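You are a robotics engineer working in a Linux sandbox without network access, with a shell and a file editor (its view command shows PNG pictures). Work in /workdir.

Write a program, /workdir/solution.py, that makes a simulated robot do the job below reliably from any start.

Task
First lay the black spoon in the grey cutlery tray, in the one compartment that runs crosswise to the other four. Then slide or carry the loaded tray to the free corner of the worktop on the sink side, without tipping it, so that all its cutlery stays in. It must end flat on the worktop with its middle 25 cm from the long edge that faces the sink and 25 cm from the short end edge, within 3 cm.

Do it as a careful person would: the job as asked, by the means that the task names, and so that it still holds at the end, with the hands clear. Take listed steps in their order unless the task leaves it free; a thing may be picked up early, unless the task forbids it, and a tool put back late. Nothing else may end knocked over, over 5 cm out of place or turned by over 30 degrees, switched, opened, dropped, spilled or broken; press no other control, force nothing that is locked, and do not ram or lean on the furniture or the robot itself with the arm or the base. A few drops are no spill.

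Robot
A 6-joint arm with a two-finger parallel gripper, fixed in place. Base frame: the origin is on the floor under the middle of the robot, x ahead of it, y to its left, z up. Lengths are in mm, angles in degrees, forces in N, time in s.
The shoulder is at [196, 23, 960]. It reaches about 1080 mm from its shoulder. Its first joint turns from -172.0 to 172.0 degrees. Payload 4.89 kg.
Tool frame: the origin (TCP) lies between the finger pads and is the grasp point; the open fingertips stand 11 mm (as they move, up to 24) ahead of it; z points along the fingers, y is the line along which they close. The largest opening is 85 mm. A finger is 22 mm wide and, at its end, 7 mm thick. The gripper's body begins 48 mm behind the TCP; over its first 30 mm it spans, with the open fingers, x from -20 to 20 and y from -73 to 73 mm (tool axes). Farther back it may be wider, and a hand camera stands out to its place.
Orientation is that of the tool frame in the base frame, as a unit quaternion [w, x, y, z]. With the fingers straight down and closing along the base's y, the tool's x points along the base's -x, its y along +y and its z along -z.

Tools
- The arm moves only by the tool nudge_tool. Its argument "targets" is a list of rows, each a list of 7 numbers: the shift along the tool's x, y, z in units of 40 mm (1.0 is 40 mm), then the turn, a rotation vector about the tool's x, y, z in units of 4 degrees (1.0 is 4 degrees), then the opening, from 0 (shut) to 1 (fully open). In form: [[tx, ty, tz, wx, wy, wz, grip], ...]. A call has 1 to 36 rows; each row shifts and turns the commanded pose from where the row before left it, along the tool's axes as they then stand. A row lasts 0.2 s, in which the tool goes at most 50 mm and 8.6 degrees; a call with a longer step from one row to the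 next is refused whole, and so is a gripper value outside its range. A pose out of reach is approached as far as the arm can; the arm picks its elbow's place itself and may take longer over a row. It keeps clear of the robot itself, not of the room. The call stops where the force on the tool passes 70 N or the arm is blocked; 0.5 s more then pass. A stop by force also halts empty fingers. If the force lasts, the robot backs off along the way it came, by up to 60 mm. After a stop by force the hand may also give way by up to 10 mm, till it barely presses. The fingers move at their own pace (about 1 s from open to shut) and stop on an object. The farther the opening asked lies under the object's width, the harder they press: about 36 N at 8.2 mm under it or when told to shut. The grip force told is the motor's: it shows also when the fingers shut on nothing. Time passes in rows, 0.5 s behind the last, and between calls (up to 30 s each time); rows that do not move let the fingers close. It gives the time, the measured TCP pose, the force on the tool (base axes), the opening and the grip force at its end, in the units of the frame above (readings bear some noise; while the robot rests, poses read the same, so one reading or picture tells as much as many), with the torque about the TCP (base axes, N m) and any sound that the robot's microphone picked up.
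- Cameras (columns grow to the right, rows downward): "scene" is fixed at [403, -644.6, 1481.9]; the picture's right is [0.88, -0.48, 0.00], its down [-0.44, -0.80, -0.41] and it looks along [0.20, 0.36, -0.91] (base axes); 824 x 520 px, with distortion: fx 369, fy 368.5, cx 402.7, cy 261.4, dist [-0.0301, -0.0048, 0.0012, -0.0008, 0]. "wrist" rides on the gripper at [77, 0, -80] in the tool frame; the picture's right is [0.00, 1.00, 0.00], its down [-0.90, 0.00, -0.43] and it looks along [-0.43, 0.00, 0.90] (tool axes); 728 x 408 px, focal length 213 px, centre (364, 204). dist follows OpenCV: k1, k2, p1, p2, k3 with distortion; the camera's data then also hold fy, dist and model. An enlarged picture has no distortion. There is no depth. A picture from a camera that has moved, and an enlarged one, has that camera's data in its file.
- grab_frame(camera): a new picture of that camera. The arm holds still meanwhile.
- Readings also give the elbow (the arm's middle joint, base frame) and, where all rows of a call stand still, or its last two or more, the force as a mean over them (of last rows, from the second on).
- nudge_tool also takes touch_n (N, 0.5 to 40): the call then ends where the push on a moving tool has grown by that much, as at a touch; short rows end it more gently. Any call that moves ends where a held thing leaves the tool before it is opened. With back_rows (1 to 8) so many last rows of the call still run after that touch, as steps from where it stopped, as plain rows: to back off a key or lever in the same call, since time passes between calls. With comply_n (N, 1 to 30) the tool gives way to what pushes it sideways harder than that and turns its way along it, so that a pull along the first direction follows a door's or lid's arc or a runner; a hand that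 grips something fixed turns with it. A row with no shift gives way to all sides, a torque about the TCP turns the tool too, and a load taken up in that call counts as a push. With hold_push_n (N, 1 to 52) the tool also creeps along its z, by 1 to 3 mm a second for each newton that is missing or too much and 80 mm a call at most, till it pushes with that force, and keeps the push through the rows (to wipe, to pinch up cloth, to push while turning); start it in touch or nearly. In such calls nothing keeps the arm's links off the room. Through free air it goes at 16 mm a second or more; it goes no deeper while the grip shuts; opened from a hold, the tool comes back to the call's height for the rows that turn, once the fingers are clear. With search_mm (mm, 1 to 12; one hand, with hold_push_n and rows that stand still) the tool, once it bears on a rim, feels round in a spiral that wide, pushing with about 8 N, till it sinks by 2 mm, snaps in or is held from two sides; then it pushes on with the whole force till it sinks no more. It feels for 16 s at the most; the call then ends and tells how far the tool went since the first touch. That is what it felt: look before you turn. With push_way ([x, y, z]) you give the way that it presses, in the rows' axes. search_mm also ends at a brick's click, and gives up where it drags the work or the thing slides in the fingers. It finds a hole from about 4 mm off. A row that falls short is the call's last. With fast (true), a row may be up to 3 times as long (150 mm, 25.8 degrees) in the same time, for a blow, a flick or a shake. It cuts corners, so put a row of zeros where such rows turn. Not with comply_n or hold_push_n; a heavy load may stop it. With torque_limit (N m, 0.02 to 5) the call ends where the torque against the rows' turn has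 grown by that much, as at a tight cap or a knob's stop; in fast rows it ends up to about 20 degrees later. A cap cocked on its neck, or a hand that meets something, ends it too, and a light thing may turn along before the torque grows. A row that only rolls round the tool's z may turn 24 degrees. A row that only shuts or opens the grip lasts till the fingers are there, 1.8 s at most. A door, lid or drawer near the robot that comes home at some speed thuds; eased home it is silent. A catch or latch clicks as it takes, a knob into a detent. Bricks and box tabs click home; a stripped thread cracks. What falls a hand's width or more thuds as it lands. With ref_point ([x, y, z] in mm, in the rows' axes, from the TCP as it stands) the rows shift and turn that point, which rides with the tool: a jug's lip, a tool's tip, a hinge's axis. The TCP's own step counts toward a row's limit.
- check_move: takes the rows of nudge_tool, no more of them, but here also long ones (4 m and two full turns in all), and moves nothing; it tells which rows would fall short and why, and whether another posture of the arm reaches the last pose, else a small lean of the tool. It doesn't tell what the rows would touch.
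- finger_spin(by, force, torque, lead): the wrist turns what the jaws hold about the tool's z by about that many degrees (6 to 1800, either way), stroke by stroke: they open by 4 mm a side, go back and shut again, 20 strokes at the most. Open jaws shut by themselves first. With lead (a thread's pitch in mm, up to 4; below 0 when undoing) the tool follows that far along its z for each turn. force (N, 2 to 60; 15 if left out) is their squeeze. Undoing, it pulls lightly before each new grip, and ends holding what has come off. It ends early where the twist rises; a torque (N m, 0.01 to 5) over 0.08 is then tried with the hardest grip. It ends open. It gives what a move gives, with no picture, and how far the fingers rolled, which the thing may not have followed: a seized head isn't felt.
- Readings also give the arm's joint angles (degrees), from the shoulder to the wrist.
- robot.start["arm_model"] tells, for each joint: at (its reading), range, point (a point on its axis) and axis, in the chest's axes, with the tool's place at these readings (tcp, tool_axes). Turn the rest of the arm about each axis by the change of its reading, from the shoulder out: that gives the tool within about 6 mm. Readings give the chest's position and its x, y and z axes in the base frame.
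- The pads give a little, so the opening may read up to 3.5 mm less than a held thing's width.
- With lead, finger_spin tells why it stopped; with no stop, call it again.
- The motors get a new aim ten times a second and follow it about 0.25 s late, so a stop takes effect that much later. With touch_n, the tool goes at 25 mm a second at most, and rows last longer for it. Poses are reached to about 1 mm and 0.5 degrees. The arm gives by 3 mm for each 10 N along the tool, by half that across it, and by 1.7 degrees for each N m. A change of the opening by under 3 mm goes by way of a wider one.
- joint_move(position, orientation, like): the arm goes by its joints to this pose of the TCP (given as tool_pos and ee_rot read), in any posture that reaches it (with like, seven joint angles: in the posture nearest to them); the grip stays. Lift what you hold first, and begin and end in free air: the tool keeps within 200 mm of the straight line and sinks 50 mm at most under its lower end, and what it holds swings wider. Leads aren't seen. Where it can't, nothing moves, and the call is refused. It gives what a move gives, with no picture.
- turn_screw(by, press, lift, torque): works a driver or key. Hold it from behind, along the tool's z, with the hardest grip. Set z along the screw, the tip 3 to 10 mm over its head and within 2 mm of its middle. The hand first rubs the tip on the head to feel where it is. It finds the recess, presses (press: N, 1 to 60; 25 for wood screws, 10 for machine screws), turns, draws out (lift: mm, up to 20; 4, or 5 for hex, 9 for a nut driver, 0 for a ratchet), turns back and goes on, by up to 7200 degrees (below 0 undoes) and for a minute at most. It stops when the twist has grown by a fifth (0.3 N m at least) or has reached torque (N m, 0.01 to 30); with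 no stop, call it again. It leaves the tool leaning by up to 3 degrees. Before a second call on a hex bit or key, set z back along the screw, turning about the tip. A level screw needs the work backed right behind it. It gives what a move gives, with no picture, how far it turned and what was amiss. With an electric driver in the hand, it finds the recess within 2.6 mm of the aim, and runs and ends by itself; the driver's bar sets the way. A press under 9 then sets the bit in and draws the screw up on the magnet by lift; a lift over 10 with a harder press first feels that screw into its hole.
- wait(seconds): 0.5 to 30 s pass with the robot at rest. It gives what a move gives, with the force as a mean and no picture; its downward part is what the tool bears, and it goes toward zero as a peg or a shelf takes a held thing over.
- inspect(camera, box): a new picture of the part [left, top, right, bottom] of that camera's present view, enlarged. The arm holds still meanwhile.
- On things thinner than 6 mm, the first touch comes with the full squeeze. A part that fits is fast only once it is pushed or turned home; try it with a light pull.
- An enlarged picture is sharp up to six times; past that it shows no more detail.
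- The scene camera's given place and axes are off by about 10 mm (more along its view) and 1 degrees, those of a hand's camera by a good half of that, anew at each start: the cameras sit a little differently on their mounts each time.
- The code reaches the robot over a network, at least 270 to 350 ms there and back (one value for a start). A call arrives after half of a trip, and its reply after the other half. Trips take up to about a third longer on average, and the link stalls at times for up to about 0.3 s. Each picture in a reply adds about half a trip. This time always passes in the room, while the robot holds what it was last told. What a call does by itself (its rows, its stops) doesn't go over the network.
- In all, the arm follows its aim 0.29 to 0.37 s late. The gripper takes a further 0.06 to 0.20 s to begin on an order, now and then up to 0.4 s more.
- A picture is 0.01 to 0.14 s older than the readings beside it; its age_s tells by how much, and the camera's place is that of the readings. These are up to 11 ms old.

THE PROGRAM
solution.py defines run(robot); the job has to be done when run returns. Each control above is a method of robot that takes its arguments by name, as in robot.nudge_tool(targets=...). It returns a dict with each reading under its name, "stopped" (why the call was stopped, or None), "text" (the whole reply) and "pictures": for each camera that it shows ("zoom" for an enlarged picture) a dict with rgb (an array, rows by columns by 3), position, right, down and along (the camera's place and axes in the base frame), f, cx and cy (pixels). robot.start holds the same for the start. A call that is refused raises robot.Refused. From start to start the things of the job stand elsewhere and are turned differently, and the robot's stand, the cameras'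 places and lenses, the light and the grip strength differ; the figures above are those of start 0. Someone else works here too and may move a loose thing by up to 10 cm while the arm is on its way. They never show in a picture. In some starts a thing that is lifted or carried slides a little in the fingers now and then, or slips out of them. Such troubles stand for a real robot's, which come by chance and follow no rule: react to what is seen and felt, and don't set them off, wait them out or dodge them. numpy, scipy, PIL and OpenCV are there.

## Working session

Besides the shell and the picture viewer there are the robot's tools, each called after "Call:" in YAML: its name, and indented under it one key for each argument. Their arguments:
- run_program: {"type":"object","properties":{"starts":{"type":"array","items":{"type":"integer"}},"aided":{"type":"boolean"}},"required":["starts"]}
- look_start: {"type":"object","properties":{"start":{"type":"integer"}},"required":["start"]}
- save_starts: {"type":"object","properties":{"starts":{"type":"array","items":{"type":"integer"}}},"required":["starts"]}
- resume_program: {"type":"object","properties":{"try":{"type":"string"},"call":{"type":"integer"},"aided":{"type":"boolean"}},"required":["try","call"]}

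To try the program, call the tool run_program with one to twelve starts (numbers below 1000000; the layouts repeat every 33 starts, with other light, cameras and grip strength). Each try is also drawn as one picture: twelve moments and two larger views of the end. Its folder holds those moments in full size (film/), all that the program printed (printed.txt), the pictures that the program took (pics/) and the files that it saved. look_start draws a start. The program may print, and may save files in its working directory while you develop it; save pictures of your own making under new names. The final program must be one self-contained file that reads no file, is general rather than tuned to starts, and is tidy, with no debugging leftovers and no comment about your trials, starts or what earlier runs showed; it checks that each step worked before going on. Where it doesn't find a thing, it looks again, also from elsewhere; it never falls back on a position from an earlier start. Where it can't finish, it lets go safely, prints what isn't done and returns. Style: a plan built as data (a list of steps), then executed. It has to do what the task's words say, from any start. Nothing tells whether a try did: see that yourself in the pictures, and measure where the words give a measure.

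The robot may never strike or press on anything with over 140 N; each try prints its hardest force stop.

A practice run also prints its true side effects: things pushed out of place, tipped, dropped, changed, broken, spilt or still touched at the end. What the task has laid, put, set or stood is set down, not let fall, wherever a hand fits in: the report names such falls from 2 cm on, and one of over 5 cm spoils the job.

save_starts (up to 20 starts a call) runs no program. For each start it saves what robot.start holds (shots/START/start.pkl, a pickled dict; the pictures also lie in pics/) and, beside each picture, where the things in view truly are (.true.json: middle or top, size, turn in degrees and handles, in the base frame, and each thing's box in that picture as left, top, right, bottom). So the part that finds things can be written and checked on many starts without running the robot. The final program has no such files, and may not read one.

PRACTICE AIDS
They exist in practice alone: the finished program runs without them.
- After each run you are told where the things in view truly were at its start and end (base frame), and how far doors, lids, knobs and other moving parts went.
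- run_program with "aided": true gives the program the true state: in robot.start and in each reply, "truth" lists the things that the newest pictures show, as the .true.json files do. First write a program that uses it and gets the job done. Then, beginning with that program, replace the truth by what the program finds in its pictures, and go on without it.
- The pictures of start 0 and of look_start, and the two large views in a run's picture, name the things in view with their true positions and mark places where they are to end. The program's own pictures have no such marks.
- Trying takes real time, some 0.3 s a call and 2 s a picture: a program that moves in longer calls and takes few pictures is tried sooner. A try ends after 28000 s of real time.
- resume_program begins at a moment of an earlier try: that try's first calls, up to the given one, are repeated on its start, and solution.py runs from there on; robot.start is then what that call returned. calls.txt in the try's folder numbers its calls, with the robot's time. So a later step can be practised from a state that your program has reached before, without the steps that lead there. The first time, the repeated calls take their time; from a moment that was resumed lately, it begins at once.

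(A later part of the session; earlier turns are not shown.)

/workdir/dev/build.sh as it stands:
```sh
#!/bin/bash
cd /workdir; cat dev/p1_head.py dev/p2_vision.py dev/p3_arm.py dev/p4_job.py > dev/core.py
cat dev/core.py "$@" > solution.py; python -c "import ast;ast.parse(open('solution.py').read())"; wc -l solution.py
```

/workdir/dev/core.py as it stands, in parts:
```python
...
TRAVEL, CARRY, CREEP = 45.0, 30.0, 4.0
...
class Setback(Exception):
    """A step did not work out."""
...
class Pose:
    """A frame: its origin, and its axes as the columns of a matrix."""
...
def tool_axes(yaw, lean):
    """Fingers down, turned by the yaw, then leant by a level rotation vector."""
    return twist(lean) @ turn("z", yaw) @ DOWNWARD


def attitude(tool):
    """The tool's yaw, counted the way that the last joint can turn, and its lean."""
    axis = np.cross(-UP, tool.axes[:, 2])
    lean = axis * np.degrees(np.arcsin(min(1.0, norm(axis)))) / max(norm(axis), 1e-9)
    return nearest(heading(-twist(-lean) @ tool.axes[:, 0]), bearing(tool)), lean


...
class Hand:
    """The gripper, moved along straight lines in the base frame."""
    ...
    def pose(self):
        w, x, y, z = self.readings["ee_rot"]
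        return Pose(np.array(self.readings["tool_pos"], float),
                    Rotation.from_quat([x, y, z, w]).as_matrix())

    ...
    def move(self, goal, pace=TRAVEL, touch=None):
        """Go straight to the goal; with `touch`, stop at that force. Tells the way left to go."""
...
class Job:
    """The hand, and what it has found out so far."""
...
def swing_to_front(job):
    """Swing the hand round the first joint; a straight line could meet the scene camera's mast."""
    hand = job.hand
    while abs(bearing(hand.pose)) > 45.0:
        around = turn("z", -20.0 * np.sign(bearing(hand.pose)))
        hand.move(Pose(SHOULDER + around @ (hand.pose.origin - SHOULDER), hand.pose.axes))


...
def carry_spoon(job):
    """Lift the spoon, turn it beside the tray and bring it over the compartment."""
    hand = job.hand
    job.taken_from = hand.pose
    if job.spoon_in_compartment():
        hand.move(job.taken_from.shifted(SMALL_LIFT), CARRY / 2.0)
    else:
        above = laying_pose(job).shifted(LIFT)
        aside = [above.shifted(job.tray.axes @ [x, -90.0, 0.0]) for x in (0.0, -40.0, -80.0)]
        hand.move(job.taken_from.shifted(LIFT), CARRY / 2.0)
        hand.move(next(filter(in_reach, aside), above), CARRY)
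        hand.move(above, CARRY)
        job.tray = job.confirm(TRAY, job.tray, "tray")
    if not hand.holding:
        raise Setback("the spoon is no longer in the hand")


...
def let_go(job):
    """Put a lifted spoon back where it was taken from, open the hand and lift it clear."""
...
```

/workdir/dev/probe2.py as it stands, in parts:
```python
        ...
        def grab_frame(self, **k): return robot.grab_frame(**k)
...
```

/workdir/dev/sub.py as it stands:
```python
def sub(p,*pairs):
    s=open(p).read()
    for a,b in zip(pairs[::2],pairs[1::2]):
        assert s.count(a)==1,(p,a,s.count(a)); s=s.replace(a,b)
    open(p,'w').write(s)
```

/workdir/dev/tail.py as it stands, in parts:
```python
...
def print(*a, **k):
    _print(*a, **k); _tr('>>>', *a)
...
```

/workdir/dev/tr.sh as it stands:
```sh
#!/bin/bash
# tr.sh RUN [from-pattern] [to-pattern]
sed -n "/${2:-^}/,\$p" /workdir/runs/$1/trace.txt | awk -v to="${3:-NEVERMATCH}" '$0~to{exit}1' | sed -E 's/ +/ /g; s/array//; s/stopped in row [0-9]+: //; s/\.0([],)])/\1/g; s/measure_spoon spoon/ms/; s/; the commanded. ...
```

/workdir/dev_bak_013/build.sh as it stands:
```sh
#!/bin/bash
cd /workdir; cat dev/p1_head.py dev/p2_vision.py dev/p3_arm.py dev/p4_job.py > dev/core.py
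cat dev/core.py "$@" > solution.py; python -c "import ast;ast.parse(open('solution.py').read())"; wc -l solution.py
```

View /workdir/dev/ends_038.png

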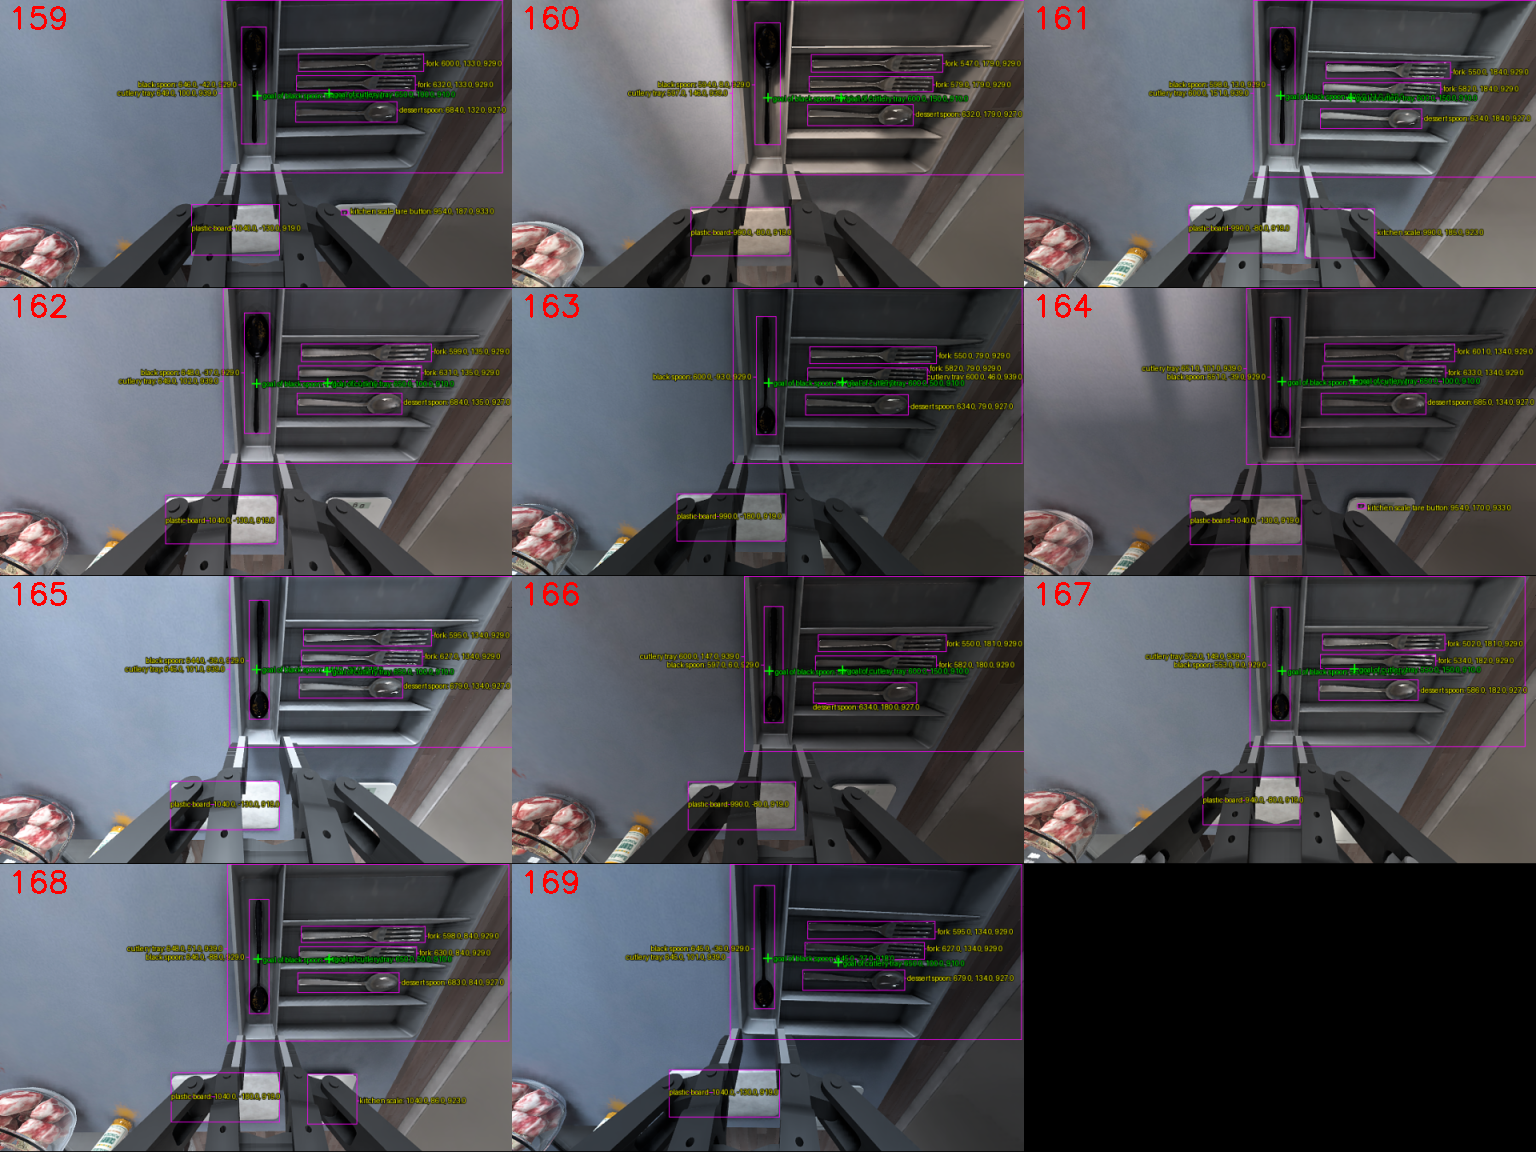

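View /workdir/dev/ends_039.png

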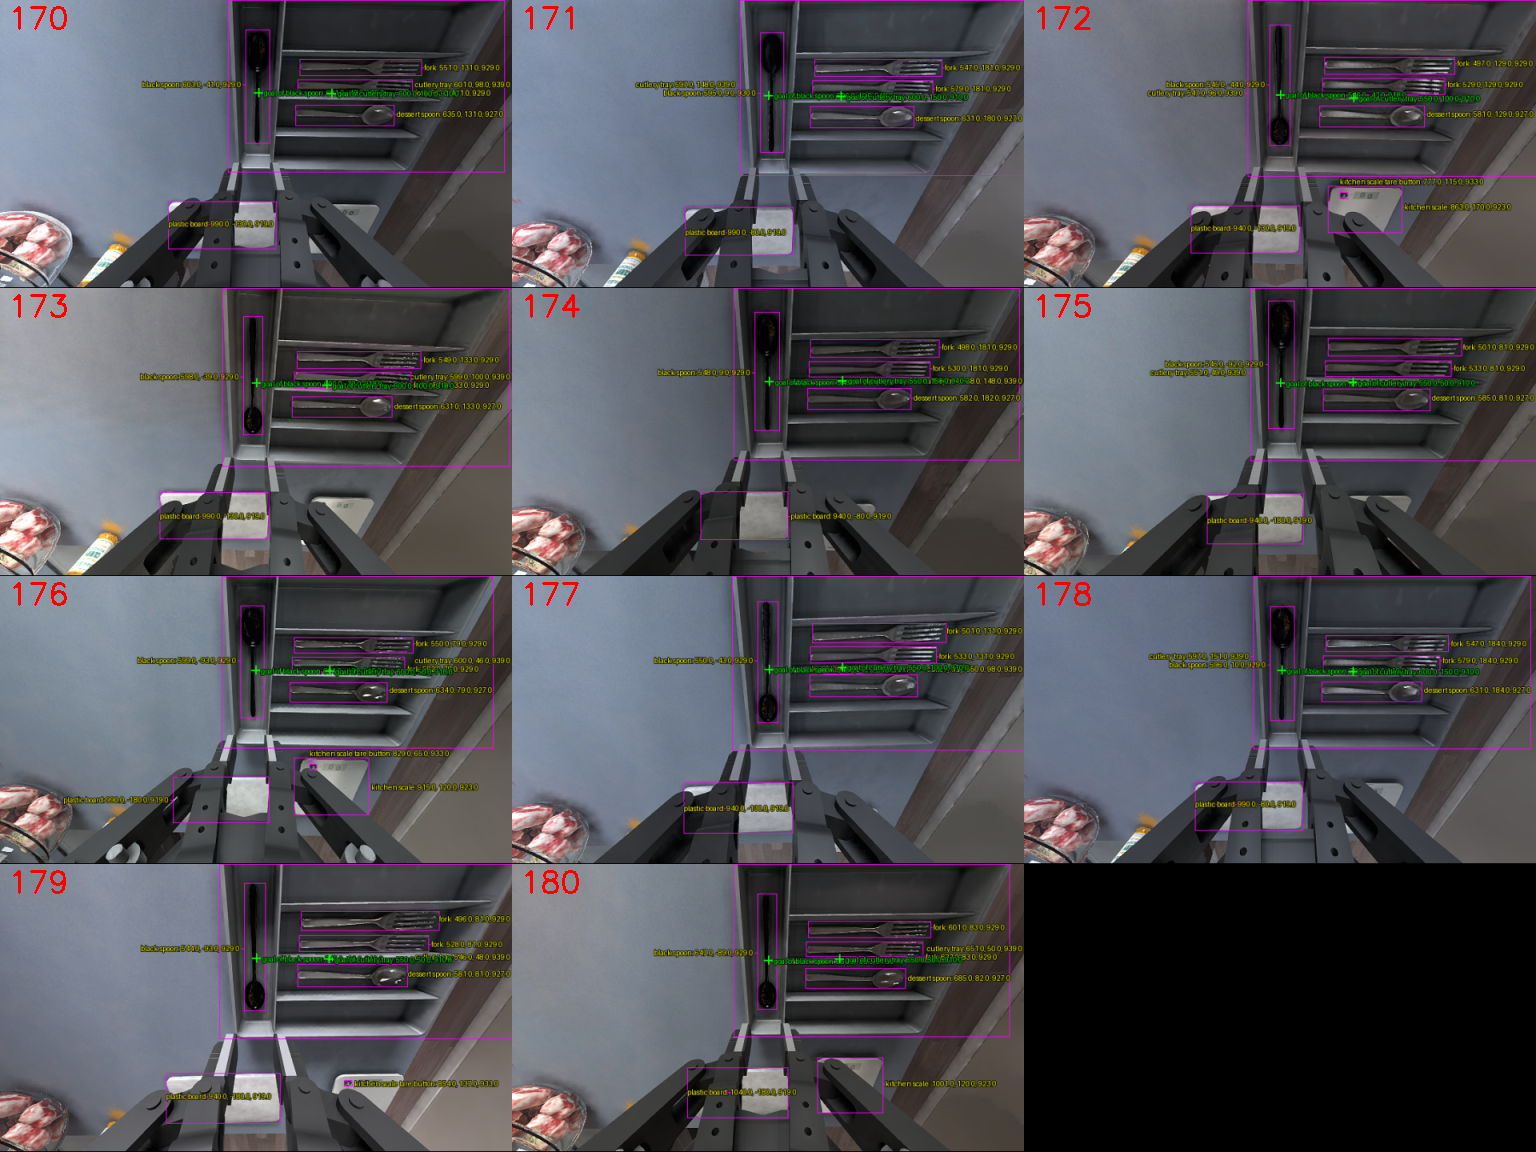

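```bash
cd /workdir; cat dev/sub.py; python - <<'E'
import sys; sys.path.insert(0,'dev')
from sub import sub
sub('dev/p4_job.py', '''    hand = job.hand
    job.taken_from = hand.pose
''', '''    hand = job.hand
    job.taken_from, width = hand.pose, hand.readings["width"]
''', '''        hand.move(next(filter(in_reach, aside), above), CARRY)
''', '''        hand.move(next(filter(in_reach, aside), above), CARRY)
        if hand.holding and hand.readings["width"] < width - 1.5:
            raise Setback("the spoon has turned in the fingers and may hang below the rim")
''')
E
dev/build.sh dev/tail.py; diff dev/core.py dev/clean_038.py; cat runs/039_start175/printed.txt; dev/tr.sh 040_start175 "grip the spoon" "look at the tray again" | head -70
```

```text
def sub(p,*pairs):
    s=open(p).read()
    for a,b in zip(pairs[::2],pairs[1::2]):
        assert s.count(a)==1,(p,a,s.count(a)); s=s.replace(a,b)
    open(p,'w').write(s)
1098 solution.py
869c869
<     job.taken_from, width = hand.pose, hand.readings["width"]
---
>     job.taken_from = hand.pose
877,878d876
<         if hand.holding and hand.readings["width"] < width - 1.5:
<             raise Setback("the spoon has turned in the fingers and may hang below the rim")
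Could not carry the spoon to the tray: the tray does not show where it was
Could not grip the spoon: the spoon does not show where it was
Could not carry the spoon to the tray: stopped in row 7: the held thing left the tool; the commanded pose is now the measured one
Could not carry the spoon to the tray: stopped in row 7: the held thing left the tool; the commanded pose is now the measured one
The tray's middle is 249 mm from the long edge and 249 mm from the end edge.
Done: the spoon lies in the crosswise compartment and the tray stands at the corner.sed: can't read /workdir/runs/040_start175/trace.txt: No such file or directory
```

Call:
run_program:
  starts: [175,158,2114]
  aided: true

```text
start 175: the program ran to its end; ended at 211 s after 82 calls; force stops 0; side effects: none; picture: runs/045_start175/film.png
truly, at the start (base frame, mm): black spoon middle [650.0, -639.0, 925.0], turned -160.0 degrees; tray top [669.0, -515.0, 918.0], turned 180.0 degrees; cutlery tray middle [669.0, -377.0, 939.0], turned 180.0 degrees; peninsula worktop top [715.0, -470.0, 914.0], turned 180.0 degrees; fork middle [619.0, -344.0, 929.0], turned 90.0 degrees; fork middle [651.0, -344.0, 929.0], turned 90.0 degrees; dessert spoon middle [703.0, -344.0, 927.0], turned 90.0 degrees; plastic board middle [940.0, -180.0, 919.0], turned -88.0 degrees
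truly, at the end (base frame, mm): black spoon middle [547.0, -89.0, 929.0], turned 179.0 degrees; tray top [550.0, -89.0, 918.0], turned 180.0 degrees; cutlery tray middle [551.0, 49.0, 939.0], turned 180.0 degrees; peninsula worktop top [715.0, -470.0, 914.0], turned 180.0 degrees; fork middle [533.0, 82.0, 929.0], turned 90.0 degrees; dessert spoon middle [585.0, 82.0, 927.0], turned 90.0 degrees; fork middle [501.0, 82.0, 929.0], turned 90.0 degrees; plastic board middle [940.0, -180.0, 919.0], turned -88.0 degrees
truly, parts that move: kitchen scale tare button slides from 0 (shut) to 2 (open) mm: -0 at the start, -0 to -0 on the way, -0 at the end; curry jar inner flap turns from 0 (shut) to 110 (open) degrees: -0 at the start, -0 to -0 on the way, -0 at the end; curry jar flip lid turns from 0 (shut) to 170 (open) degrees: 152 at the start, 152 to 152 on the way, 152 at the end
The tray's middle is 250 mm from the long edge and 250 mm from the end edge.
Done: the spoon lies in the crosswise compartment and the tray stands at the corner.

start 158: the program ran to its end; ended at 345 s after 132 calls; force stops 0; side effects: none; picture: runs/045_start158/film.png
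truly, at the start (base frame, mm): black spoon middle [433.0, -447.0, 925.0], turned -106.0 degrees; tray top [667.0, -335.0, 918.0], turned 180.0 degrees; cutlery tray middle [667.0, -197.0, 939.0], turned 180.0 degrees; peninsula worktop top [765.0, -370.0, 914.0], turned 180.0 degrees
truly, at the end (base frame, mm): black spoon middle [597.0, 14.0, 929.0], turned -180.0 degrees; tray top [597.0, 13.0, 918.0], turned 180.0 degrees; cutlery tray middle [597.0, 151.0, 939.0], turned 180.0 degrees; peninsula worktop top [765.0, -370.0, 914.0], turned 180.0 degrees; dessert spoon middle [631.0, 184.0, 927.0], turned 90.0 degrees; fork middle [579.0, 184.0, 929.0], turned 90.0 degrees; fork middle [547.0, 184.0, 929.0], turned 90.0 degrees; plastic board middle [990.0, -80.0, 919.0], turned -88.0 degrees
truly, parts that move: curry jar flip lid turns from 0 (shut) to 170 (open) degrees: 152 at the start, 152 to 152 on the way, 152 at the end; curry jar inner flap turns from 0 (shut) to 110 (open) degrees: -0 at the start, -0 to -0 on the way, -0 at the end; kitchen scale tare button slides from 0 (shut) to 2 (open) mm: -0 at the start, -0 to -0 on the way, -0 at the end
Could not grip the spoon: the spoon does not show where it was
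Could not carry the spoon to the tray: stopped in row 6: the held thing left the tool; the commanded pose is now the measured one
The tray's middle is 248 mm from the long edge and 248 mm from the end edge.
Done: the spoon lies in the crosswise compartment and the tray stands at the corner.

start 2114: the program ran to its end; ended at 261 s after 98 calls; force stops 0; side effects: none; picture: runs/045_start2114/film.png
truly, at the start (base frame, mm): black spoon middle [636.0, -588.0, 925.0], turned 63.0 degrees; tray top [518.0, -393.0, 918.0], turned 180.0 degrees; cutlery tray middle [518.0, -255.0, 939.0], turned 180.0 degrees; peninsula worktop top [715.0, -370.0, 914.0], turned 180.0 degrees; dessert spoon middle [552.0, -222.0, 927.0], turned 90.0 degrees; fork middle [500.0, -222.0, 929.0], turned 90.0 degrees; fork middle [468.0, -222.0, 929.0], turned 90.0 degrees
truly, at the end (base frame, mm): black spoon middle [547.0, 9.0, 929.0], turned 2.0 degrees; tray top [548.0, 10.0, 918.0], turned 180.0 degrees; cutlery tray middle [548.0, 148.0, 939.0], turned 180.0 degrees; peninsula worktop top [715.0, -370.0, 914.0], turned 180.0 degrees; fork middle [530.0, 181.0, 929.0], turned 90.0 degrees; dessert spoon middle [582.0, 181.0, 927.0], turned 90.0 degrees; fork middle [498.0, 181.0, 929.0], turned 90.0 degrees; plastic board middle [940.0, -80.0, 919.0], turned -88.0 degrees
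truly, parts that move: curry jar flip lid turns from 0 (shut) to 170 (open) degrees: 152 at the start, 152 to 152 on the way, 152 at the end
Could not carry the spoon to the tray: stopped in row 1: the held thing left the tool; the commanded pose is now the measured one
The tray's middle is 248 mm from the long edge and 250 mm from the end edge.
Done: the spoon lies in the crosswise compartment and the tray stands at the corner.
```

```bash
cd /workdir; cat dev/probe3.py; sed -n 30,60p runs/039_start175/calls.txt | cut -c1-200; ls runs/04[0-4]*; for r in runs/04[0-4]*; do echo $r; head -c 900 $r/printed.txt; echo; done
```

```text
def run(robot):
    job = Job(robot); hand = job.hand
    print('cam', np.round(robot.start['pictures']['scene']['position']), robot.start['tool_pos'])
    swing_to_front(job); print('swung', hand.readings['tool_pos'], hand.readings['joint angles'])
    job.look(CORNER_SPOTS[0], 460.0, 90.0); print('looked', hand.readings['tool_pos'], hand.readings['joint angles'])
    hand.move(Pose(np.array([550., -200, 1200]), DOWNWARD))
    for z in (1000., 1150., 1250., 1330.):
        for x in (250., 330., 410., 500.):
            pts = [np.array([x, y, z]) for y in np.arange(-300., -900., -50.) if in_reach(Pose(np.array([x, y, z]), DOWNWARD))]
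            prev = hand.pose.origin; rows = []
            for p in pts:
                rows.append([*map(float, (p - prev) @ DOWNWARD / 40), 0, 0, 0, 1]); prev = p
            t = robot.check_move(targets=rows)['text']
            print(z, x, len(rows), t[:150])
30 84.5 s grab_frame
31 86.5 s nudge_tool
32 86.8 s grab_frame
33 97.9 s nudge_tool
34 99.9 s nudge_tool
35 100.2 s grab_frame
36 102.0 s nudge_tool
37 103.6 s nudge_tool
38 108.6 s nudge_tool
39 109.0 s grab_frame
40 111.4 s nudge_tool
41 113.8 s nudge_tool
42 116.2 s nudge_tool
43 118.4 s nudge_tool
44 118.7 s grab_frame
45 121.3 s nudge_tool
46 126.3 s nudge_tool
47 128.1 s nudge_tool
48 130.5 s nudge_tool
49 133.7 s nudge_tool
50 134.0 s grab_frame
51 144.5 s nudge_tool
52 144.8 s grab_frame
53 155.7 s nudge_tool
54 156.0 s grab_frame
55 160.4 s nudge_tool
56 160.6 s grab_frame
57 162.6 s nudge_tool
58 162.9 s grab_frame
59 175.7 s nudge_tool
60 177.7 s nudge_tool
runs/040_start175:
calls.txt
film
film.png
pics
printed.txt
solution.py

runs/041_start175:
calls.txt
film
film.png
pics
printed.txt
solution.py

runs/042_start175:
calls.txt
film
film.png
pics
printed.txt
solution.py

runs/043_start175:
calls.txt
film
film.png
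pics
printed.txt
solution.py

runs/044_start175:
calls.txt
film
film.png
pics
printed.txt
solution.py
runs/040_start175
128.2 [644.2, -638.7, 1012.7] 16.0 [-0.1, 0.7, 0.3]
black spoon [648.0, -637.0, 925.0] 175.0 0 [914.0, 935.0]
cutlery tray [682.0, -324.0, 939.0] 177.0 0 [914.0, 964.0]

runs/041_start175
111.7 [644.8, -639.0, 1015.0] 2.8 [-0.1, 0.7, -0.1]
black spoon [647.0, -631.0, 991.0] -161.0 85 [932.0, 1050.0]
cutlery tray [669.0, -377.0, 939.0] 180.0 0 [914.0, 964.0]

runs/042_start175
114.1 [624.0, -606.0, 1019.4] 3.1 [0.1, -0.3, -0.4]
black spoon [628.0, -598.0, 996.0] 177.0 90 [938.0, 1053.0]
cutlery tray [669.0, -377.0, 939.0] 180.0 0 [914.0, 964.0]

runs/043_start175
116.3 [661.3, -516.8, 1019.5] 3.2 [-0.5, -0.7, 0.2]
black spoon [665.0, -509.0, 995.0] -179.0 85 [936.0, 1054.0]
cutlery tray [682.0, -324.0, 939.0] 177.0 0 [914.0, 964.0]

runs/044_start175
109.4 [646.5, -639.3, 946.3] 6.4 [-0.2, 0.7, 0.3]
black spoon [649.0, -639.0, 925.0] -160.0 0 [914.0, 936.0]
cutlery tray [669.0, -377.0, 939.0] 180.0 0 [914.0, 964.0]
```

```bash
cd /workdir; cat > dev/t_sag.py <<'E'


_run = run
def run(robot):
    job = Job(robot); hand = job.hand
    job.level, hand.opening = 914.0, 0.0
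    yaw, lean = attitude(hand.pose)
    print('now', hand.pose.origin, yaw, lean, hand.readings['width'])
    job.taken_from = Pose(np.array([646.5, -639.3, 946.3]), tool_axes(yaw + 20.0, lean))
    let_go(job)
    r = robot.grab_frame(camera='wrist')
    for t in r['truth']:
        if t['name'] in ('black spoon', 'cutlery tray'): print(t['name'], t['centre'], t['yaw'], t['tilt'])
    last = hand.readings
    init = Hand.__init__
    def _init(self, robot):
        init(self, robot); self.readings, self.opening = last, hand.opening
    Hand.__init__ = _init
    _run(robot)
E
dev/build.sh dev/tail.py dev/t_sag.py
```

```text
1117 solution.py
```

Call:
resume_program:
  try: "039_start175"
  call: 41
  aided: true

```text
start 175: the program ran to its end; ended at 437 s after 122 calls; force stops 0; side effects: none; picture: runs/046_start175/film.png
truly, at the start (base frame, mm): black spoon middle [650.0, -639.0, 925.0], turned -160.0 degrees; tray top [669.0, -515.0, 918.0], turned 180.0 degrees; cutlery tray middle [669.0, -377.0, 939.0], turned 180.0 degrees; peninsula worktop top [715.0, -470.0, 914.0], turned 180.0 degrees; fork middle [619.0, -344.0, 929.0], turned 90.0 degrees; fork middle [651.0, -344.0, 929.0], turned 90.0 degrees; dessert spoon middle [703.0, -344.0, 927.0], turned 90.0 degrees; plastic board middle [940.0, -180.0, 919.0], turned -88.0 degrees
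truly, at the end (base frame, mm): black spoon middle [549.0, -92.0, 929.0], turned -179.0 degrees; tray top [550.0, -87.0, 918.0], turned -180.0 degrees; cutlery tray middle [550.0, 51.0, 939.0], turned -180.0 degrees; peninsula worktop top [715.0, -470.0, 914.0], turned 180.0 degrees; dessert spoon middle [584.0, 84.0, 927.0], turned 90.0 degrees; fork middle [532.0, 84.0, 929.0], turned 90.0 degrees; fork middle [500.0, 84.0, 929.0], turned 90.0 degrees; plastic board middle [940.0, -180.0, 919.0], turned -88.0 degrees
truly, parts that move: curry jar flip lid turns from 0 (shut) to 170 (open) degrees: 152 at the start, 152 to 152 on the way, 152 at the end; curry jar inner flap turns from 0 (shut) to 110 (open) degrees: -0 at the start, -0 to -0 on the way, -0 at the end; kitchen scale tare button slides from 0 (shut) to 2 (open) mm: -0 at the start, -0 to -0 on the way, -0 at the end
now [ 644.8 -639.  1015. ] 20.640466786678438 [-4.3 -2.2  0. ] 2.8
black spoon [648.0, -639.0, 925.0] -163.0 0
cutlery tray [669.0, -377.0, 939.0] 180.0 0
Could not grip the spoon: the spoon does not show where it was
Could not carry the spoon to the tray: stopped in row 7: the held thing left the tool; the commanded pose is now the measured one
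The tray's middle is 249 mm from the long edge and 248 mm from the end edge.
Done: the spoon lies in the crosswise compartment and the tray stands at the corner.
```

```bash
cd /workdir; head -12 runs/046_start175/trace.txt | cut -c1-200; sed -n 38,50p runs/046_start175/calls.txt | cut -c1-200
```

```text
>>> now [ 644.8 -639.  1015. ] 20.640466786678438 [-4.3 -2.2  0. ] 2.8
   move [ 646.5 -639.3  946.3] err [-0.1 -0.4  1.6] F [0.5, -0.2, 1.8] w 2.8 t 118.9 
>>> black spoon [648.0, -639.0, 925.0] -163.0 0
>>> cutlery tray [669.0, -377.0, 939.0] 180.0 0
swing the hand to the front t 123.1
find the worktop's free corner t 126.3
   #0 locate corner [-14.9  -0.7 -14.   -0.4] 19 1.0
feel the worktop's height t 131.3
   move [414.1 178.3 864. ] err [ 1.7 -1.5 74. ] F [0.4, -0.5, 0.9] w 0.2 t 142.0 stopped in row 14: the force on the tool
    level 914.000095999712
find the tray t 144.6
   #1 locate tray [-8.2  4.9 11.8 -0.1] 47 1.0
38 108.6 s nudge_tool
39 109.0 s grab_frame
40 111.4 s nudge_tool
41 111.7 s nudge_tool
42 113.9 s nudge_tool
43 118.9 s nudge_tool
44 120.7 s nudge_tool
45 123.1 s nudge_tool
46 123.4 s grab_frame
47 126.3 s nudge_tool
48 131.3 s nudge_tool
49 131.6 s grab_frame
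50 134.5 s nudge_tool
```

```bash
cd /workdir; dev/build.sh; cp solution.py dev/clean_047.py; md5sum solution.py; awk 'length>100' solution.py | wc -l; tail -5 solution.py
```

```text
1025 solution.py
e09e9fa4a8e74dc5df545f2a7bdae3d7  solution.py
0
            if setbacks[step.name] >= step.tries and not step.optional:
                print("Not done:", "; ".join(names[index:]))
                return
            index = names.index(step.retry_from or step.name)
    print("Done: the spoon lies in the crosswise compartment and the tray stands at the corner.")
```

Call:
run_program:
  starts: [181,182,183,184,185,186,187,188,189,190,191]

```text
start 181: the program ran to its end; ended at 220 s after 79 calls; force stops 0; side effects: none; picture: runs/047_start181/film.png
truly, at the start (base frame, mm): black spoon middle [421.0, -605.0, 925.0], turned -151.0 degrees; tray top [483.0, -434.0, 918.0], turned -180.0 degrees; cutlery tray middle [483.0, -296.0, 939.0], turned -180.0 degrees; peninsula worktop top [765.0, -420.0, 914.0], turned 180.0 degrees; dessert spoon middle [517.0, -263.0, 927.0], turned 90.0 degrees; fork middle [465.0, -263.0, 929.0], turned 90.0 degrees; fork middle [433.0, -263.0, 929.0], turned 90.0 degrees
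truly, at the end (base frame, mm): black spoon middle [595.0, -39.0, 929.0], turned 180.0 degrees; tray top [599.0, -38.0, 918.0], turned 180.0 degrees; cutlery tray middle [599.0, 100.0, 939.0], turned 180.0 degrees; peninsula worktop top [765.0, -420.0, 914.0], turned 180.0 degrees; fork middle [582.0, 133.0, 929.0], turned 90.0 degrees; dessert spoon middle [633.0, 133.0, 927.0], turned 90.0 degrees; fork middle [550.0, 133.0, 929.0], turned 90.0 degrees; kitchen scale tare button middle [814.0, 115.0, 933.0], slid to -0.0 (shut 0.0, open 2.0); kitchen scale middle [900.0, 170.0, 923.0], turned -90.0 degrees; plastic board middle [990.0, -130.0, 919.0], turned -88.0 degrees
truly, parts that move: kitchen scale tare button slides from 0 (shut) to 2 (open) mm: -0 at the start, -0 to -0 on the way, -0 at the end
The tray's middle is 250 mm from the long edge and 249 mm from the end edge.
Done: the spoon lies in the crosswise compartment and the tray stands at the corner.

start 182: the program ran to its end; ended at 228 s after 81 calls; force stops 0; side effects: none; picture: runs/047_start182/film.png
truly, at the start (base frame, mm): black spoon middle [767.0, -664.0, 925.0], turned -173.0 degrees; tray top [726.0, -400.0, 918.0], turned 180.0 degrees; cutlery tray middle [726.0, -262.0, 939.0], turned 180.0 degrees; peninsula worktop top [815.0, -420.0, 914.0], turned 180.0 degrees; fork middle [676.0, -229.0, 929.0], turned 90.0 degrees; fork middle [708.0, -229.0, 929.0], turned 90.0 degrees; dessert spoon middle [760.0, -229.0, 927.0], turned 90.0 degrees
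truly, at the end (base frame, mm): black spoon middle [643.0, -41.0, 929.0], turned -180.0 degrees; tray top [646.0, -40.0, 918.0], turned -180.0 degrees; cutlery tray middle [645.0, 98.0, 939.0], turned -180.0 degrees; peninsula worktop top [815.0, -420.0, 914.0], turned 180.0 degrees; fork middle [627.0, 131.0, 929.0], turned 90.0 degrees; dessert spoon middle [679.0, 131.0, 927.0], turned 90.0 degrees; fork middle [595.0, 131.0, 929.0], turned 90.0 degrees; kitchen scale tare button middle [907.0, 115.0, 933.0], slid to -0.0 (shut 0.0, open 2.0); plastic board middle [1040.0, -130.0, 919.0], turned -88.0 degrees; kitchen scale middle [993.0, 170.0, 923.0], turned -90.0 degrees
truly, parts that move: kitchen scale tare button slides from 0 (shut) to 2 (open) mm: -0 at the start, -0 to -0 on the way, -0 at the end; curry jar flip lid turns from 0 (shut) to 170 (open) degrees: 152 at the start, 152 to 152 on the way, 152 at the end; curry jar inner flap turns from 0 (shut) to 110 (open) degrees: -0 at the start, -0 to -0 on the way, -0 at the end
The tray's middle is 246 mm from the long edge and 252 mm from the end edge.
Done: the spoon lies in the crosswise compartment and the tray stands at the corner.

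start 183: the program ran to its end; ended at 230 s after 78 calls; force stops 0; side effects: none; picture: runs/047_start183/film.png
truly, at the start (base frame, mm): black spoon middle [437.0, -604.0, 925.0], turned 42.0 degrees; tray top [588.0, -364.0, 918.0], turned 180.0 degrees; cutlery tray middle [588.0, -226.0, 939.0], turned 180.0 degrees; peninsula worktop top [715.0, -420.0, 914.0], turned 180.0 degrees; fork middle [538.0, -193.0, 929.0], turned 90.0 degrees; fork middle [570.0, -193.0, 929.0], turned 90.0 degrees; dessert spoon middle [622.0, -193.0, 927.0], turned 90.0 degrees; kitchen scale tare button middle [778.0, 115.0, 933.0], slid to -0.0 (shut 0.0, open 2.0)
truly, at the end (base frame, mm): black spoon middle [541.0, -42.0, 929.0], turned -1.0 degrees; tray top [545.0, -40.0, 918.0], turned 180.0 degrees; cutlery tray middle [545.0, 98.0, 939.0], turned 180.0 degrees; peninsula worktop top [715.0, -420.0, 914.0], turned 180.0 degrees; fork middle [527.0, 131.0, 929.0], turned 90.0 degrees; dessert spoon middle [579.0, 130.0, 927.0], turned 90.0 degrees; fork middle [495.0, 131.0, 929.0], turned 90.0 degrees; kitchen scale tare button middle [778.0, 115.0, 933.0], slid to -0.0 (shut 0.0, open 2.0); kitchen scale middle [864.0, 170.0, 923.0], turned -90.0 degrees; plastic board middle [940.0, -130.0, 919.0], turned -88.0 degrees
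truly, parts that move: kitchen scale tare button slides from 0 (shut) to 2 (open) mm: -0 at the start, -0 to -0 on the way, -0 at the end; curry jar flip lid turns from 0 (shut) to 170 (open) degrees: 152 at the start, 152 to 152 on the way, 152 at the end
The tray's middle is 247 mm from the long edge and 252 mm from the end edge.
Done: the spoon lies in the crosswise compartment and the tray stands at the corner.

start 184: the program ran to its end; ended at 718 s after 192 calls; force stops 0; side effects: none; picture: runs/047_start184/film.png
truly, at the start (base frame, mm): black spoon middle [702.0, -730.0, 925.0], turned -21.0 degrees; tray top [767.0, -452.0, 918.0], turned 180.0 degrees; cutlery tray middle [767.0, -314.0, 939.0], turned 180.0 degrees; peninsula worktop top [815.0, -470.0, 914.0], turned 180.0 degrees
truly, at the end (base frame, mm): black spoon middle [771.0, -784.0, 925.0], turned -26.0 degrees; tray top [767.0, -452.0, 918.0], turned 180.0 degrees; cutlery tray middle [767.0, -314.0, 939.0], turned 180.0 degrees; wooden spoon middle [810.0, -980.0, 922.0], turned 100.0 degrees; ramekin middle [550.0, -950.0, 937.0], turned 180.0 degrees; glass mixing bowl middle [1060.0, -744.0, 982.0], turned -180.0 degrees; oxtail piece middle [1070.0, -803.0, 993.0], turned -107.0 degrees; oxtail piece middle [1099.0, -723.0, 989.0], turned -18.0 degrees; curry jar flip lid middle [1144.0, -608.0, 1071.0], turned to 152.0 degrees (shut 0.0, open 170.0)
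truly, parts that move: curry jar inner flap turns from 0 (shut) to 110 (open) degrees: -0 at the start, -0 to -0 on the way, -0 at the end; curry jar flip lid turns from 0 (shut) to 170 (open) degrees: 152 at the start, 152 to 152 on the way, 152 at the end
Could not grip the spoon: the spoon does not show where it was
Could not grip the spoon: no grip on it has room and reach
Could not grip the spoon: no grip on it has room and reach
Could not grip the spoon: no grip on it has room and reach
Could not grip the spoon: no grip on it has room and reach
Could not grip the spoon: no grip on it has room and reach
Could not grip the spoon: no grip on it has room and reach
Could not grip the spoon: no grip on it has room and reach
Could not grip the spoon: no grip on it has room and reach
Could not grip the spoon: no grip on it has room and reach
Could not grip the spoon: no grip on it has room and reach
Could not grip the spoon: no grip on it has room and reach
Could not grip the spoon: no grip on it has room and reach
Could not grip the spoon: no grip on it has room and reach
Could not grip the spoon: no grip on it has room and reach
Could not grip the spoon: no grip on it has room and reach
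Could not grip the spoon: no grip on it has room and reach
Could not grip the spoon: no grip on it has room and reach
Could not grip the spoon: no grip on it has room and reach
Could not grip the spoon: no grip on it has room and reach
Not done: grip the spoon; carry the spoon to the tray; lay the spoon in the compartment; see the spoon in the compartment; look at the tray again; grip the tray; slide the tray to the corner; see the tray in its place; see the spoon still in the compartment

start 185: the program ran to its end; ended at 209 s after 79 calls; force stops 0; side effects: none; picture: runs/047_start185/film.png
truly, at the start (base frame, mm): black spoon middle [500.0, -514.0, 925.0], turned -17.0 degrees; tray top [621.0, -320.0, 918.0], turned 180.0 degrees; cutlery tray middle [621.0, -182.0, 939.0], turned 180.0 degrees; peninsula worktop top [715.0, -370.0, 914.0], turned 180.0 degrees; kitchen scale tare button middle [769.0, 165.0, 933.0], slid to -0.0 (shut 0.0, open 2.0); kitchen scale middle [855.0, 220.0, 923.0], turned -90.0 degrees; fork middle [571.0, -149.0, 929.0], turned 90.0 degrees; fork middle [603.0, -149.0, 929.0], turned 90.0 degrees; dessert spoon middle [655.0, -149.0, 927.0], turned 90.0 degrees
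truly, at the end (base frame, mm): black spoon middle [548.0, 8.0, 929.0], turned -1.0 degrees; tray top [549.0, 11.0, 918.0], turned 180.0 degrees; cutlery tray middle [549.0, 149.0, 939.0], turned 180.0 degrees; peninsula worktop top [715.0, -370.0, 914.0], turned 180.0 degrees; fork middle [531.0, 182.0, 929.0], turned 90.0 degrees; dessert spoon middle [583.0, 182.0, 927.0], turned 90.0 degrees; fork middle [499.0, 182.0, 929.0], turned 90.0 degrees; kitchen scale tare button middle [769.0, 165.0, 933.0], slid to -0.0 (shut 0.0, open 2.0); kitchen scale middle [855.0, 220.0, 923.0], turned -90.0 degrees; plastic board middle [940.0, -80.0, 919.0], turned -88.0 degrees
truly, parts that move: kitchen scale tare button slides from 0 (shut) to 2 (open) mm: -0 at the start, -0 to -0 on the way, -0 at the end; curry jar flip lid turns from 0 (shut) to 170 (open) degrees: 152 at the start, 152 to 152 on the way, 152 at the end
The tray's middle is 249 mm from the long edge and 250 mm from the end edge.
Done: the spoon lies in the crosswise compartment and the tray stands at the corner.

start 186: the program ran to its end; ended at 233 s after 80 calls; force stops 0; side effects: none; picture: runs/047_start186/film.png
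truly, at the start (base frame, mm): black spoon middle [419.0, -646.0, 925.0], turned 101.0 degrees; tray top [721.0, -441.0, 918.0], turned 180.0 degrees; cutlery tray middle [721.0, -303.0, 939.0], turned 180.0 degrees; peninsula worktop top [765.0, -420.0, 914.0], turned 180.0 degrees; fork middle [671.0, -270.0, 929.0], turned 90.0 degrees; fork middle [703.0, -270.0, 929.0], turned 90.0 degrees; dessert spoon middle [755.0, -270.0, 927.0], turned 90.0 degrees
truly, at the end (base frame, mm): black spoon middle [596.0, -40.0, 929.0], turned 180.0 degrees; tray top [597.0, -37.0, 918.0], turned 180.0 degrees; cutlery tray middle [598.0, 101.0, 939.0], turned 180.0 degrees; peninsula worktop top [765.0, -420.0, 914.0], turned 180.0 degrees; fork middle [581.0, 134.0, 929.0], turned 90.0 degrees; dessert spoon middle [633.0, 134.0, 927.0], turned 90.0 degrees; fork middle [549.0, 134.0, 929.0], turned 90.0 degrees; kitchen scale tare button middle [904.0, 70.0, 933.0], slid to -0.0 (shut 0.0, open 2.0); plastic board middle [990.0, -130.0, 919.0], turned -88.0 degrees; kitchen scale middle [990.0, 125.0, 923.0], turned -90.0 degrees
truly, parts that move: curry jar inner flap turns from 0 (shut) to 110 (open) degrees: -0 at the start, -0 to -0 on the way, -0 at the end; curry jar flip lid turns from 0 (shut) to 170 (open) degrees: 152 at the start, 152 to 152 on the way, 152 at the end; kitchen scale tare button slides from 0 (shut) to 2 (open) mm: -0 at the start, -0 to -0 on the way, -0 at the end
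The tray's middle is 249 mm from the long edge and 248 mm from the end edge.
Done: the spoon lies in the crosswise compartment and the tray stands at the corner.

start 187: the program ran to its end; ended at 230 s after 77 calls; force stops 0; side effects: none; picture: runs/047_start187/film.png
truly, at the start (base frame, mm): black spoon middle [639.0, -781.0, 925.0], turned 95.0 degrees; tray top [667.0, -416.0, 918.0], turned 180.0 degrees; cutlery tray middle [667.0, -278.0, 939.0], turned 180.0 degrees; peninsula worktop top [765.0, -420.0, 914.0], turned 180.0 degrees; fork middle [617.0, -245.0, 929.0], turned 90.0 degrees; fork middle [649.0, -245.0, 929.0], turned 90.0 degrees; dessert spoon middle [701.0, -245.0, 927.0], turned 90.0 degrees
truly, at the end (base frame, mm): black spoon middle [602.0, -37.0, 929.0], turned 179.0 degrees; tray top [597.0, -36.0, 918.0], turned 180.0 degrees; cutlery tray middle [598.0, 102.0, 939.0], turned 180.0 degrees; peninsula worktop top [765.0, -420.0, 914.0], turned 180.0 degrees; dessert spoon middle [633.0, 134.0, 927.0], turned 90.0 degrees; fork middle [581.0, 135.0, 929.0], turned 90.0 degrees; fork middle [549.0, 135.0, 929.0], turned 90.0 degrees; plastic board middle [990.0, -130.0, 919.0], turned -88.0 degrees
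truly, parts that move: curry jar flip lid turns from 0 (shut) to 170 (open) degrees: 152 at the start, 152 to 152 on the way, 152 at the end; curry jar inner flap turns from 0 (shut) to 110 (open) degrees: -0 at the start, -0 to -0 on the way, -0 at the end
The tray's middle is 250 mm from the long edge and 247 mm from the end edge.
Done: the spoon lies in the crosswise compartment and the tray stands at the corner.

start 188: the program ran to its end; ended at 249 s after 93 calls; force stops 0; side effects: none; picture: runs/047_start188/film.png
truly, at the start (base frame, mm): black spoon middle [578.0, -600.0, 925.0], turned 119.0 degrees; tray top [613.0, -412.0, 918.0], turned 180.0 degrees; cutlery tray middle [613.0, -274.0, 939.0], turned 180.0 degrees; peninsula worktop top [765.0, -420.0, 914.0], turned 180.0 degrees; fork middle [563.0, -241.0, 929.0], turned 90.0 degrees; kitchen scale tare button middle [816.0, 115.0, 933.0], slid to -0.0 (shut 0.0, open 2.0); fork middle [595.0, -241.0, 929.0], turned 90.0 degrees; dessert spoon middle [647.0, -241.0, 927.0], turned 90.0 degrees
truly, at the end (base frame, mm): black spoon middle [598.0, -39.0, 929.0], turned -176.0 degrees; tray top [599.0, -37.0, 918.0], turned -179.0 degrees; cutlery tray middle [597.0, 101.0, 939.0], turned -179.0 degrees; peninsula worktop top [765.0, -420.0, 914.0], turned 180.0 degrees; dessert spoon middle [631.0, 134.0, 927.0], turned 91.0 degrees; fork middle [579.0, 134.0, 929.0], turned 91.0 degrees; fork middle [547.0, 133.0, 929.0], turned 91.0 degrees; kitchen scale tare button middle [816.0, 115.0, 933.0], slid to -0.0 (shut 0.0, open 2.0); kitchen scale middle [902.0, 170.0, 923.0], turned -90.0 degrees; plastic board middle [990.0, -130.0, 919.0], turned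 -88.0 degrees
truly, parts that move: kitchen scale tare button slides from 0 (shut) to 2 (open) mm: -0 at the start, -0 to -0 on the way, -0 at the end; curry jar flip lid turns from 0 (shut) to 170 (open) degrees: 152 at the start, 152 to 152 on the way, 152 at the end
Could not grip the spoon: the spoon does not show where it was
The tray's middle is 247 mm from the long edge and 248 mm from the end edge.
Done: the spoon lies in the crosswise compartment and the tray stands at the corner.

start 189: the program ran to its end; ended at 218 s after 78 calls; force stops 0; side effects: none; picture: runs/047_start189/film.png
truly, at the start (base frame, mm): black spoon middle [530.0, -526.0, 925.0], turned -45.0 degrees; tray top [585.0, -381.0, 918.0], turned 180.0 degrees; cutlery tray middle [585.0, -243.0, 939.0], turned 180.0 degrees
truly, at the end (base frame, mm): black spoon middle [598.0, -37.0, 929.0], turned 0.0 degrees; tray top [598.0, -37.0, 918.0], turned 180.0 degrees; cutlery tray middle [598.0, 101.0, 939.0], turned 180.0 degrees; peninsula worktop top [765.0, -420.0, 914.0], turned 180.0 degrees; fork middle [580.0, 134.0, 929.0], turned 90.0 degrees; dessert spoon middle [632.0, 134.0, 927.0], turned 90.0 degrees; fork middle [548.0, 134.0, 929.0], turned 90.0 degrees; kitchen scale tare button middle [904.0, 171.0, 933.0], slid to -0.0 (shut 0.0, open 2.0); plastic board middle [990.0, -130.0, 919.0], turned -88.0 degrees
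truly, parts that move: kitchen scale tare button slides from 0 (shut) to 2 (open) mm: -0 at the start, -0 to -0 on the way, -0 at the end
The tray's middle is 248 mm from the long edge and 248 mm from the end edge.
Done: the spoon lies in the crosswise compartment and the tray stands at the corner.

start 190: the program ran to its end; ended at 233 s after 82 calls; force stops 0; side effects: none; picture: runs/047_start190/film.png
truly, at the start (base frame, mm): black spoon middle [533.0, -667.0, 925.0], turned 163.0 degrees; tray top [619.0, -469.0, 918.0], turned 180.0 degrees; cutlery tray middle [619.0, -331.0, 939.0], turned 180.0 degrees; peninsula worktop top [715.0, -420.0, 914.0], turned 180.0 degrees; fork middle [569.0, -298.0, 929.0], turned 90.0 degrees; fork middle [601.0, -298.0, 929.0], turned 90.0 degrees; dessert spoon middle [653.0, -298.0, 927.0], turned 90.0 degrees
truly, at the end (base frame, mm): black spoon middle [547.0, -38.0, 929.0], turned -179.0 degrees; tray top [548.0, -37.0, 918.0], turned 180.0 degrees; cutlery tray middle [548.0, 101.0, 939.0], turned 180.0 degrees; peninsula worktop top [715.0, -420.0, 914.0], turned 180.0 degrees; fork middle [530.0, 134.0, 929.0], turned 90.0 degrees; dessert spoon middle [583.0, 134.0, 927.0], turned 90.0 degrees; fork middle [498.0, 134.0, 929.0], turned 90.0 degrees; kitchen scale tare button middle [854.0, 68.0, 933.0], slid to -0.0 (shut 0.0, open 2.0); plastic board middle [940.0, -130.0, 919.0], turned -88.0 degrees; kitchen scale middle [940.0, 123.0, 923.0], turned -90.0 degrees
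truly, parts that move: curry jar flip lid turns from 0 (shut) to 170 (open) degrees: 152 at the start, 152 to 152 on the way, 152 at the end; kitchen scale tare button slides from 0 (shut) to 2 (open) mm: -0 at the start, -0 to -0 on the way, -0 at the end
The tray's middle is 248 mm from the long edge and 247 mm from the end edge.
Done: the spoon lies in the crosswise compartment and the tray stands at the corner.

start 191: the program ran to its end; ended at 294 s after 111 calls; force stops 0; side effects: none; picture: runs/047_start191/film.png
truly, at the start (base frame, mm): black spoon middle [432.0, -447.0, 925.0], turned -106.0 degrees; tray top [667.0, -335.0, 918.0], turned 180.0 degrees; cutlery tray middle [667.0, -197.0, 939.0], turned 180.0 degrees; peninsula worktop top [765.0, -370.0, 914.0], turned 180.0 degrees; fork middle [617.0, -164.0, 929.0], turned 90.0 degrees; fork middle [649.0, -164.0, 929.0], turned 90.0 degrees; dessert spoon middle [701.0, -164.0, 927.0], turned 90.0 degrees
truly, at the end (base frame, mm): black spoon middle [597.0, 10.0, 929.0], turned 180.0 degrees; tray top [598.0, 12.0, 918.0], turned 180.0 degrees; cutlery tray middle [599.0, 150.0, 939.0], turned 180.0 degrees; peninsula worktop top [765.0, -370.0, 914.0], turned 180.0 degrees; dessert spoon middle [633.0, 183.0, 927.0], turned 90.0 degrees; fork middle [581.0, 184.0, 929.0], turned 90.0 degrees; fork middle [549.0, 184.0, 929.0], turned 90.0 degrees; kitchen scale tare button middle [904.0, 209.0, 933.0], slid to -0.0 (shut 0.0, open 2.0); plastic board middle [990.0, -80.0, 919.0], turned -88.0 degrees
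truly, parts that move: kitchen scale tare button slides from 0 (shut) to 2 (open) mm: -0 at the start, -0 to -0 on the way, -0 at the end
Could not grip the spoon: the spoon does not show where it was
Could not carry the spoon to the tray: stopped in row 12: the held thing left the tool; the commanded pose is now the measured one
The tray's middle is 250 mm from the long edge and 248 mm from the end edge.
Done: the spoon lies in the crosswise compartment and the tray stands at the corner.
```

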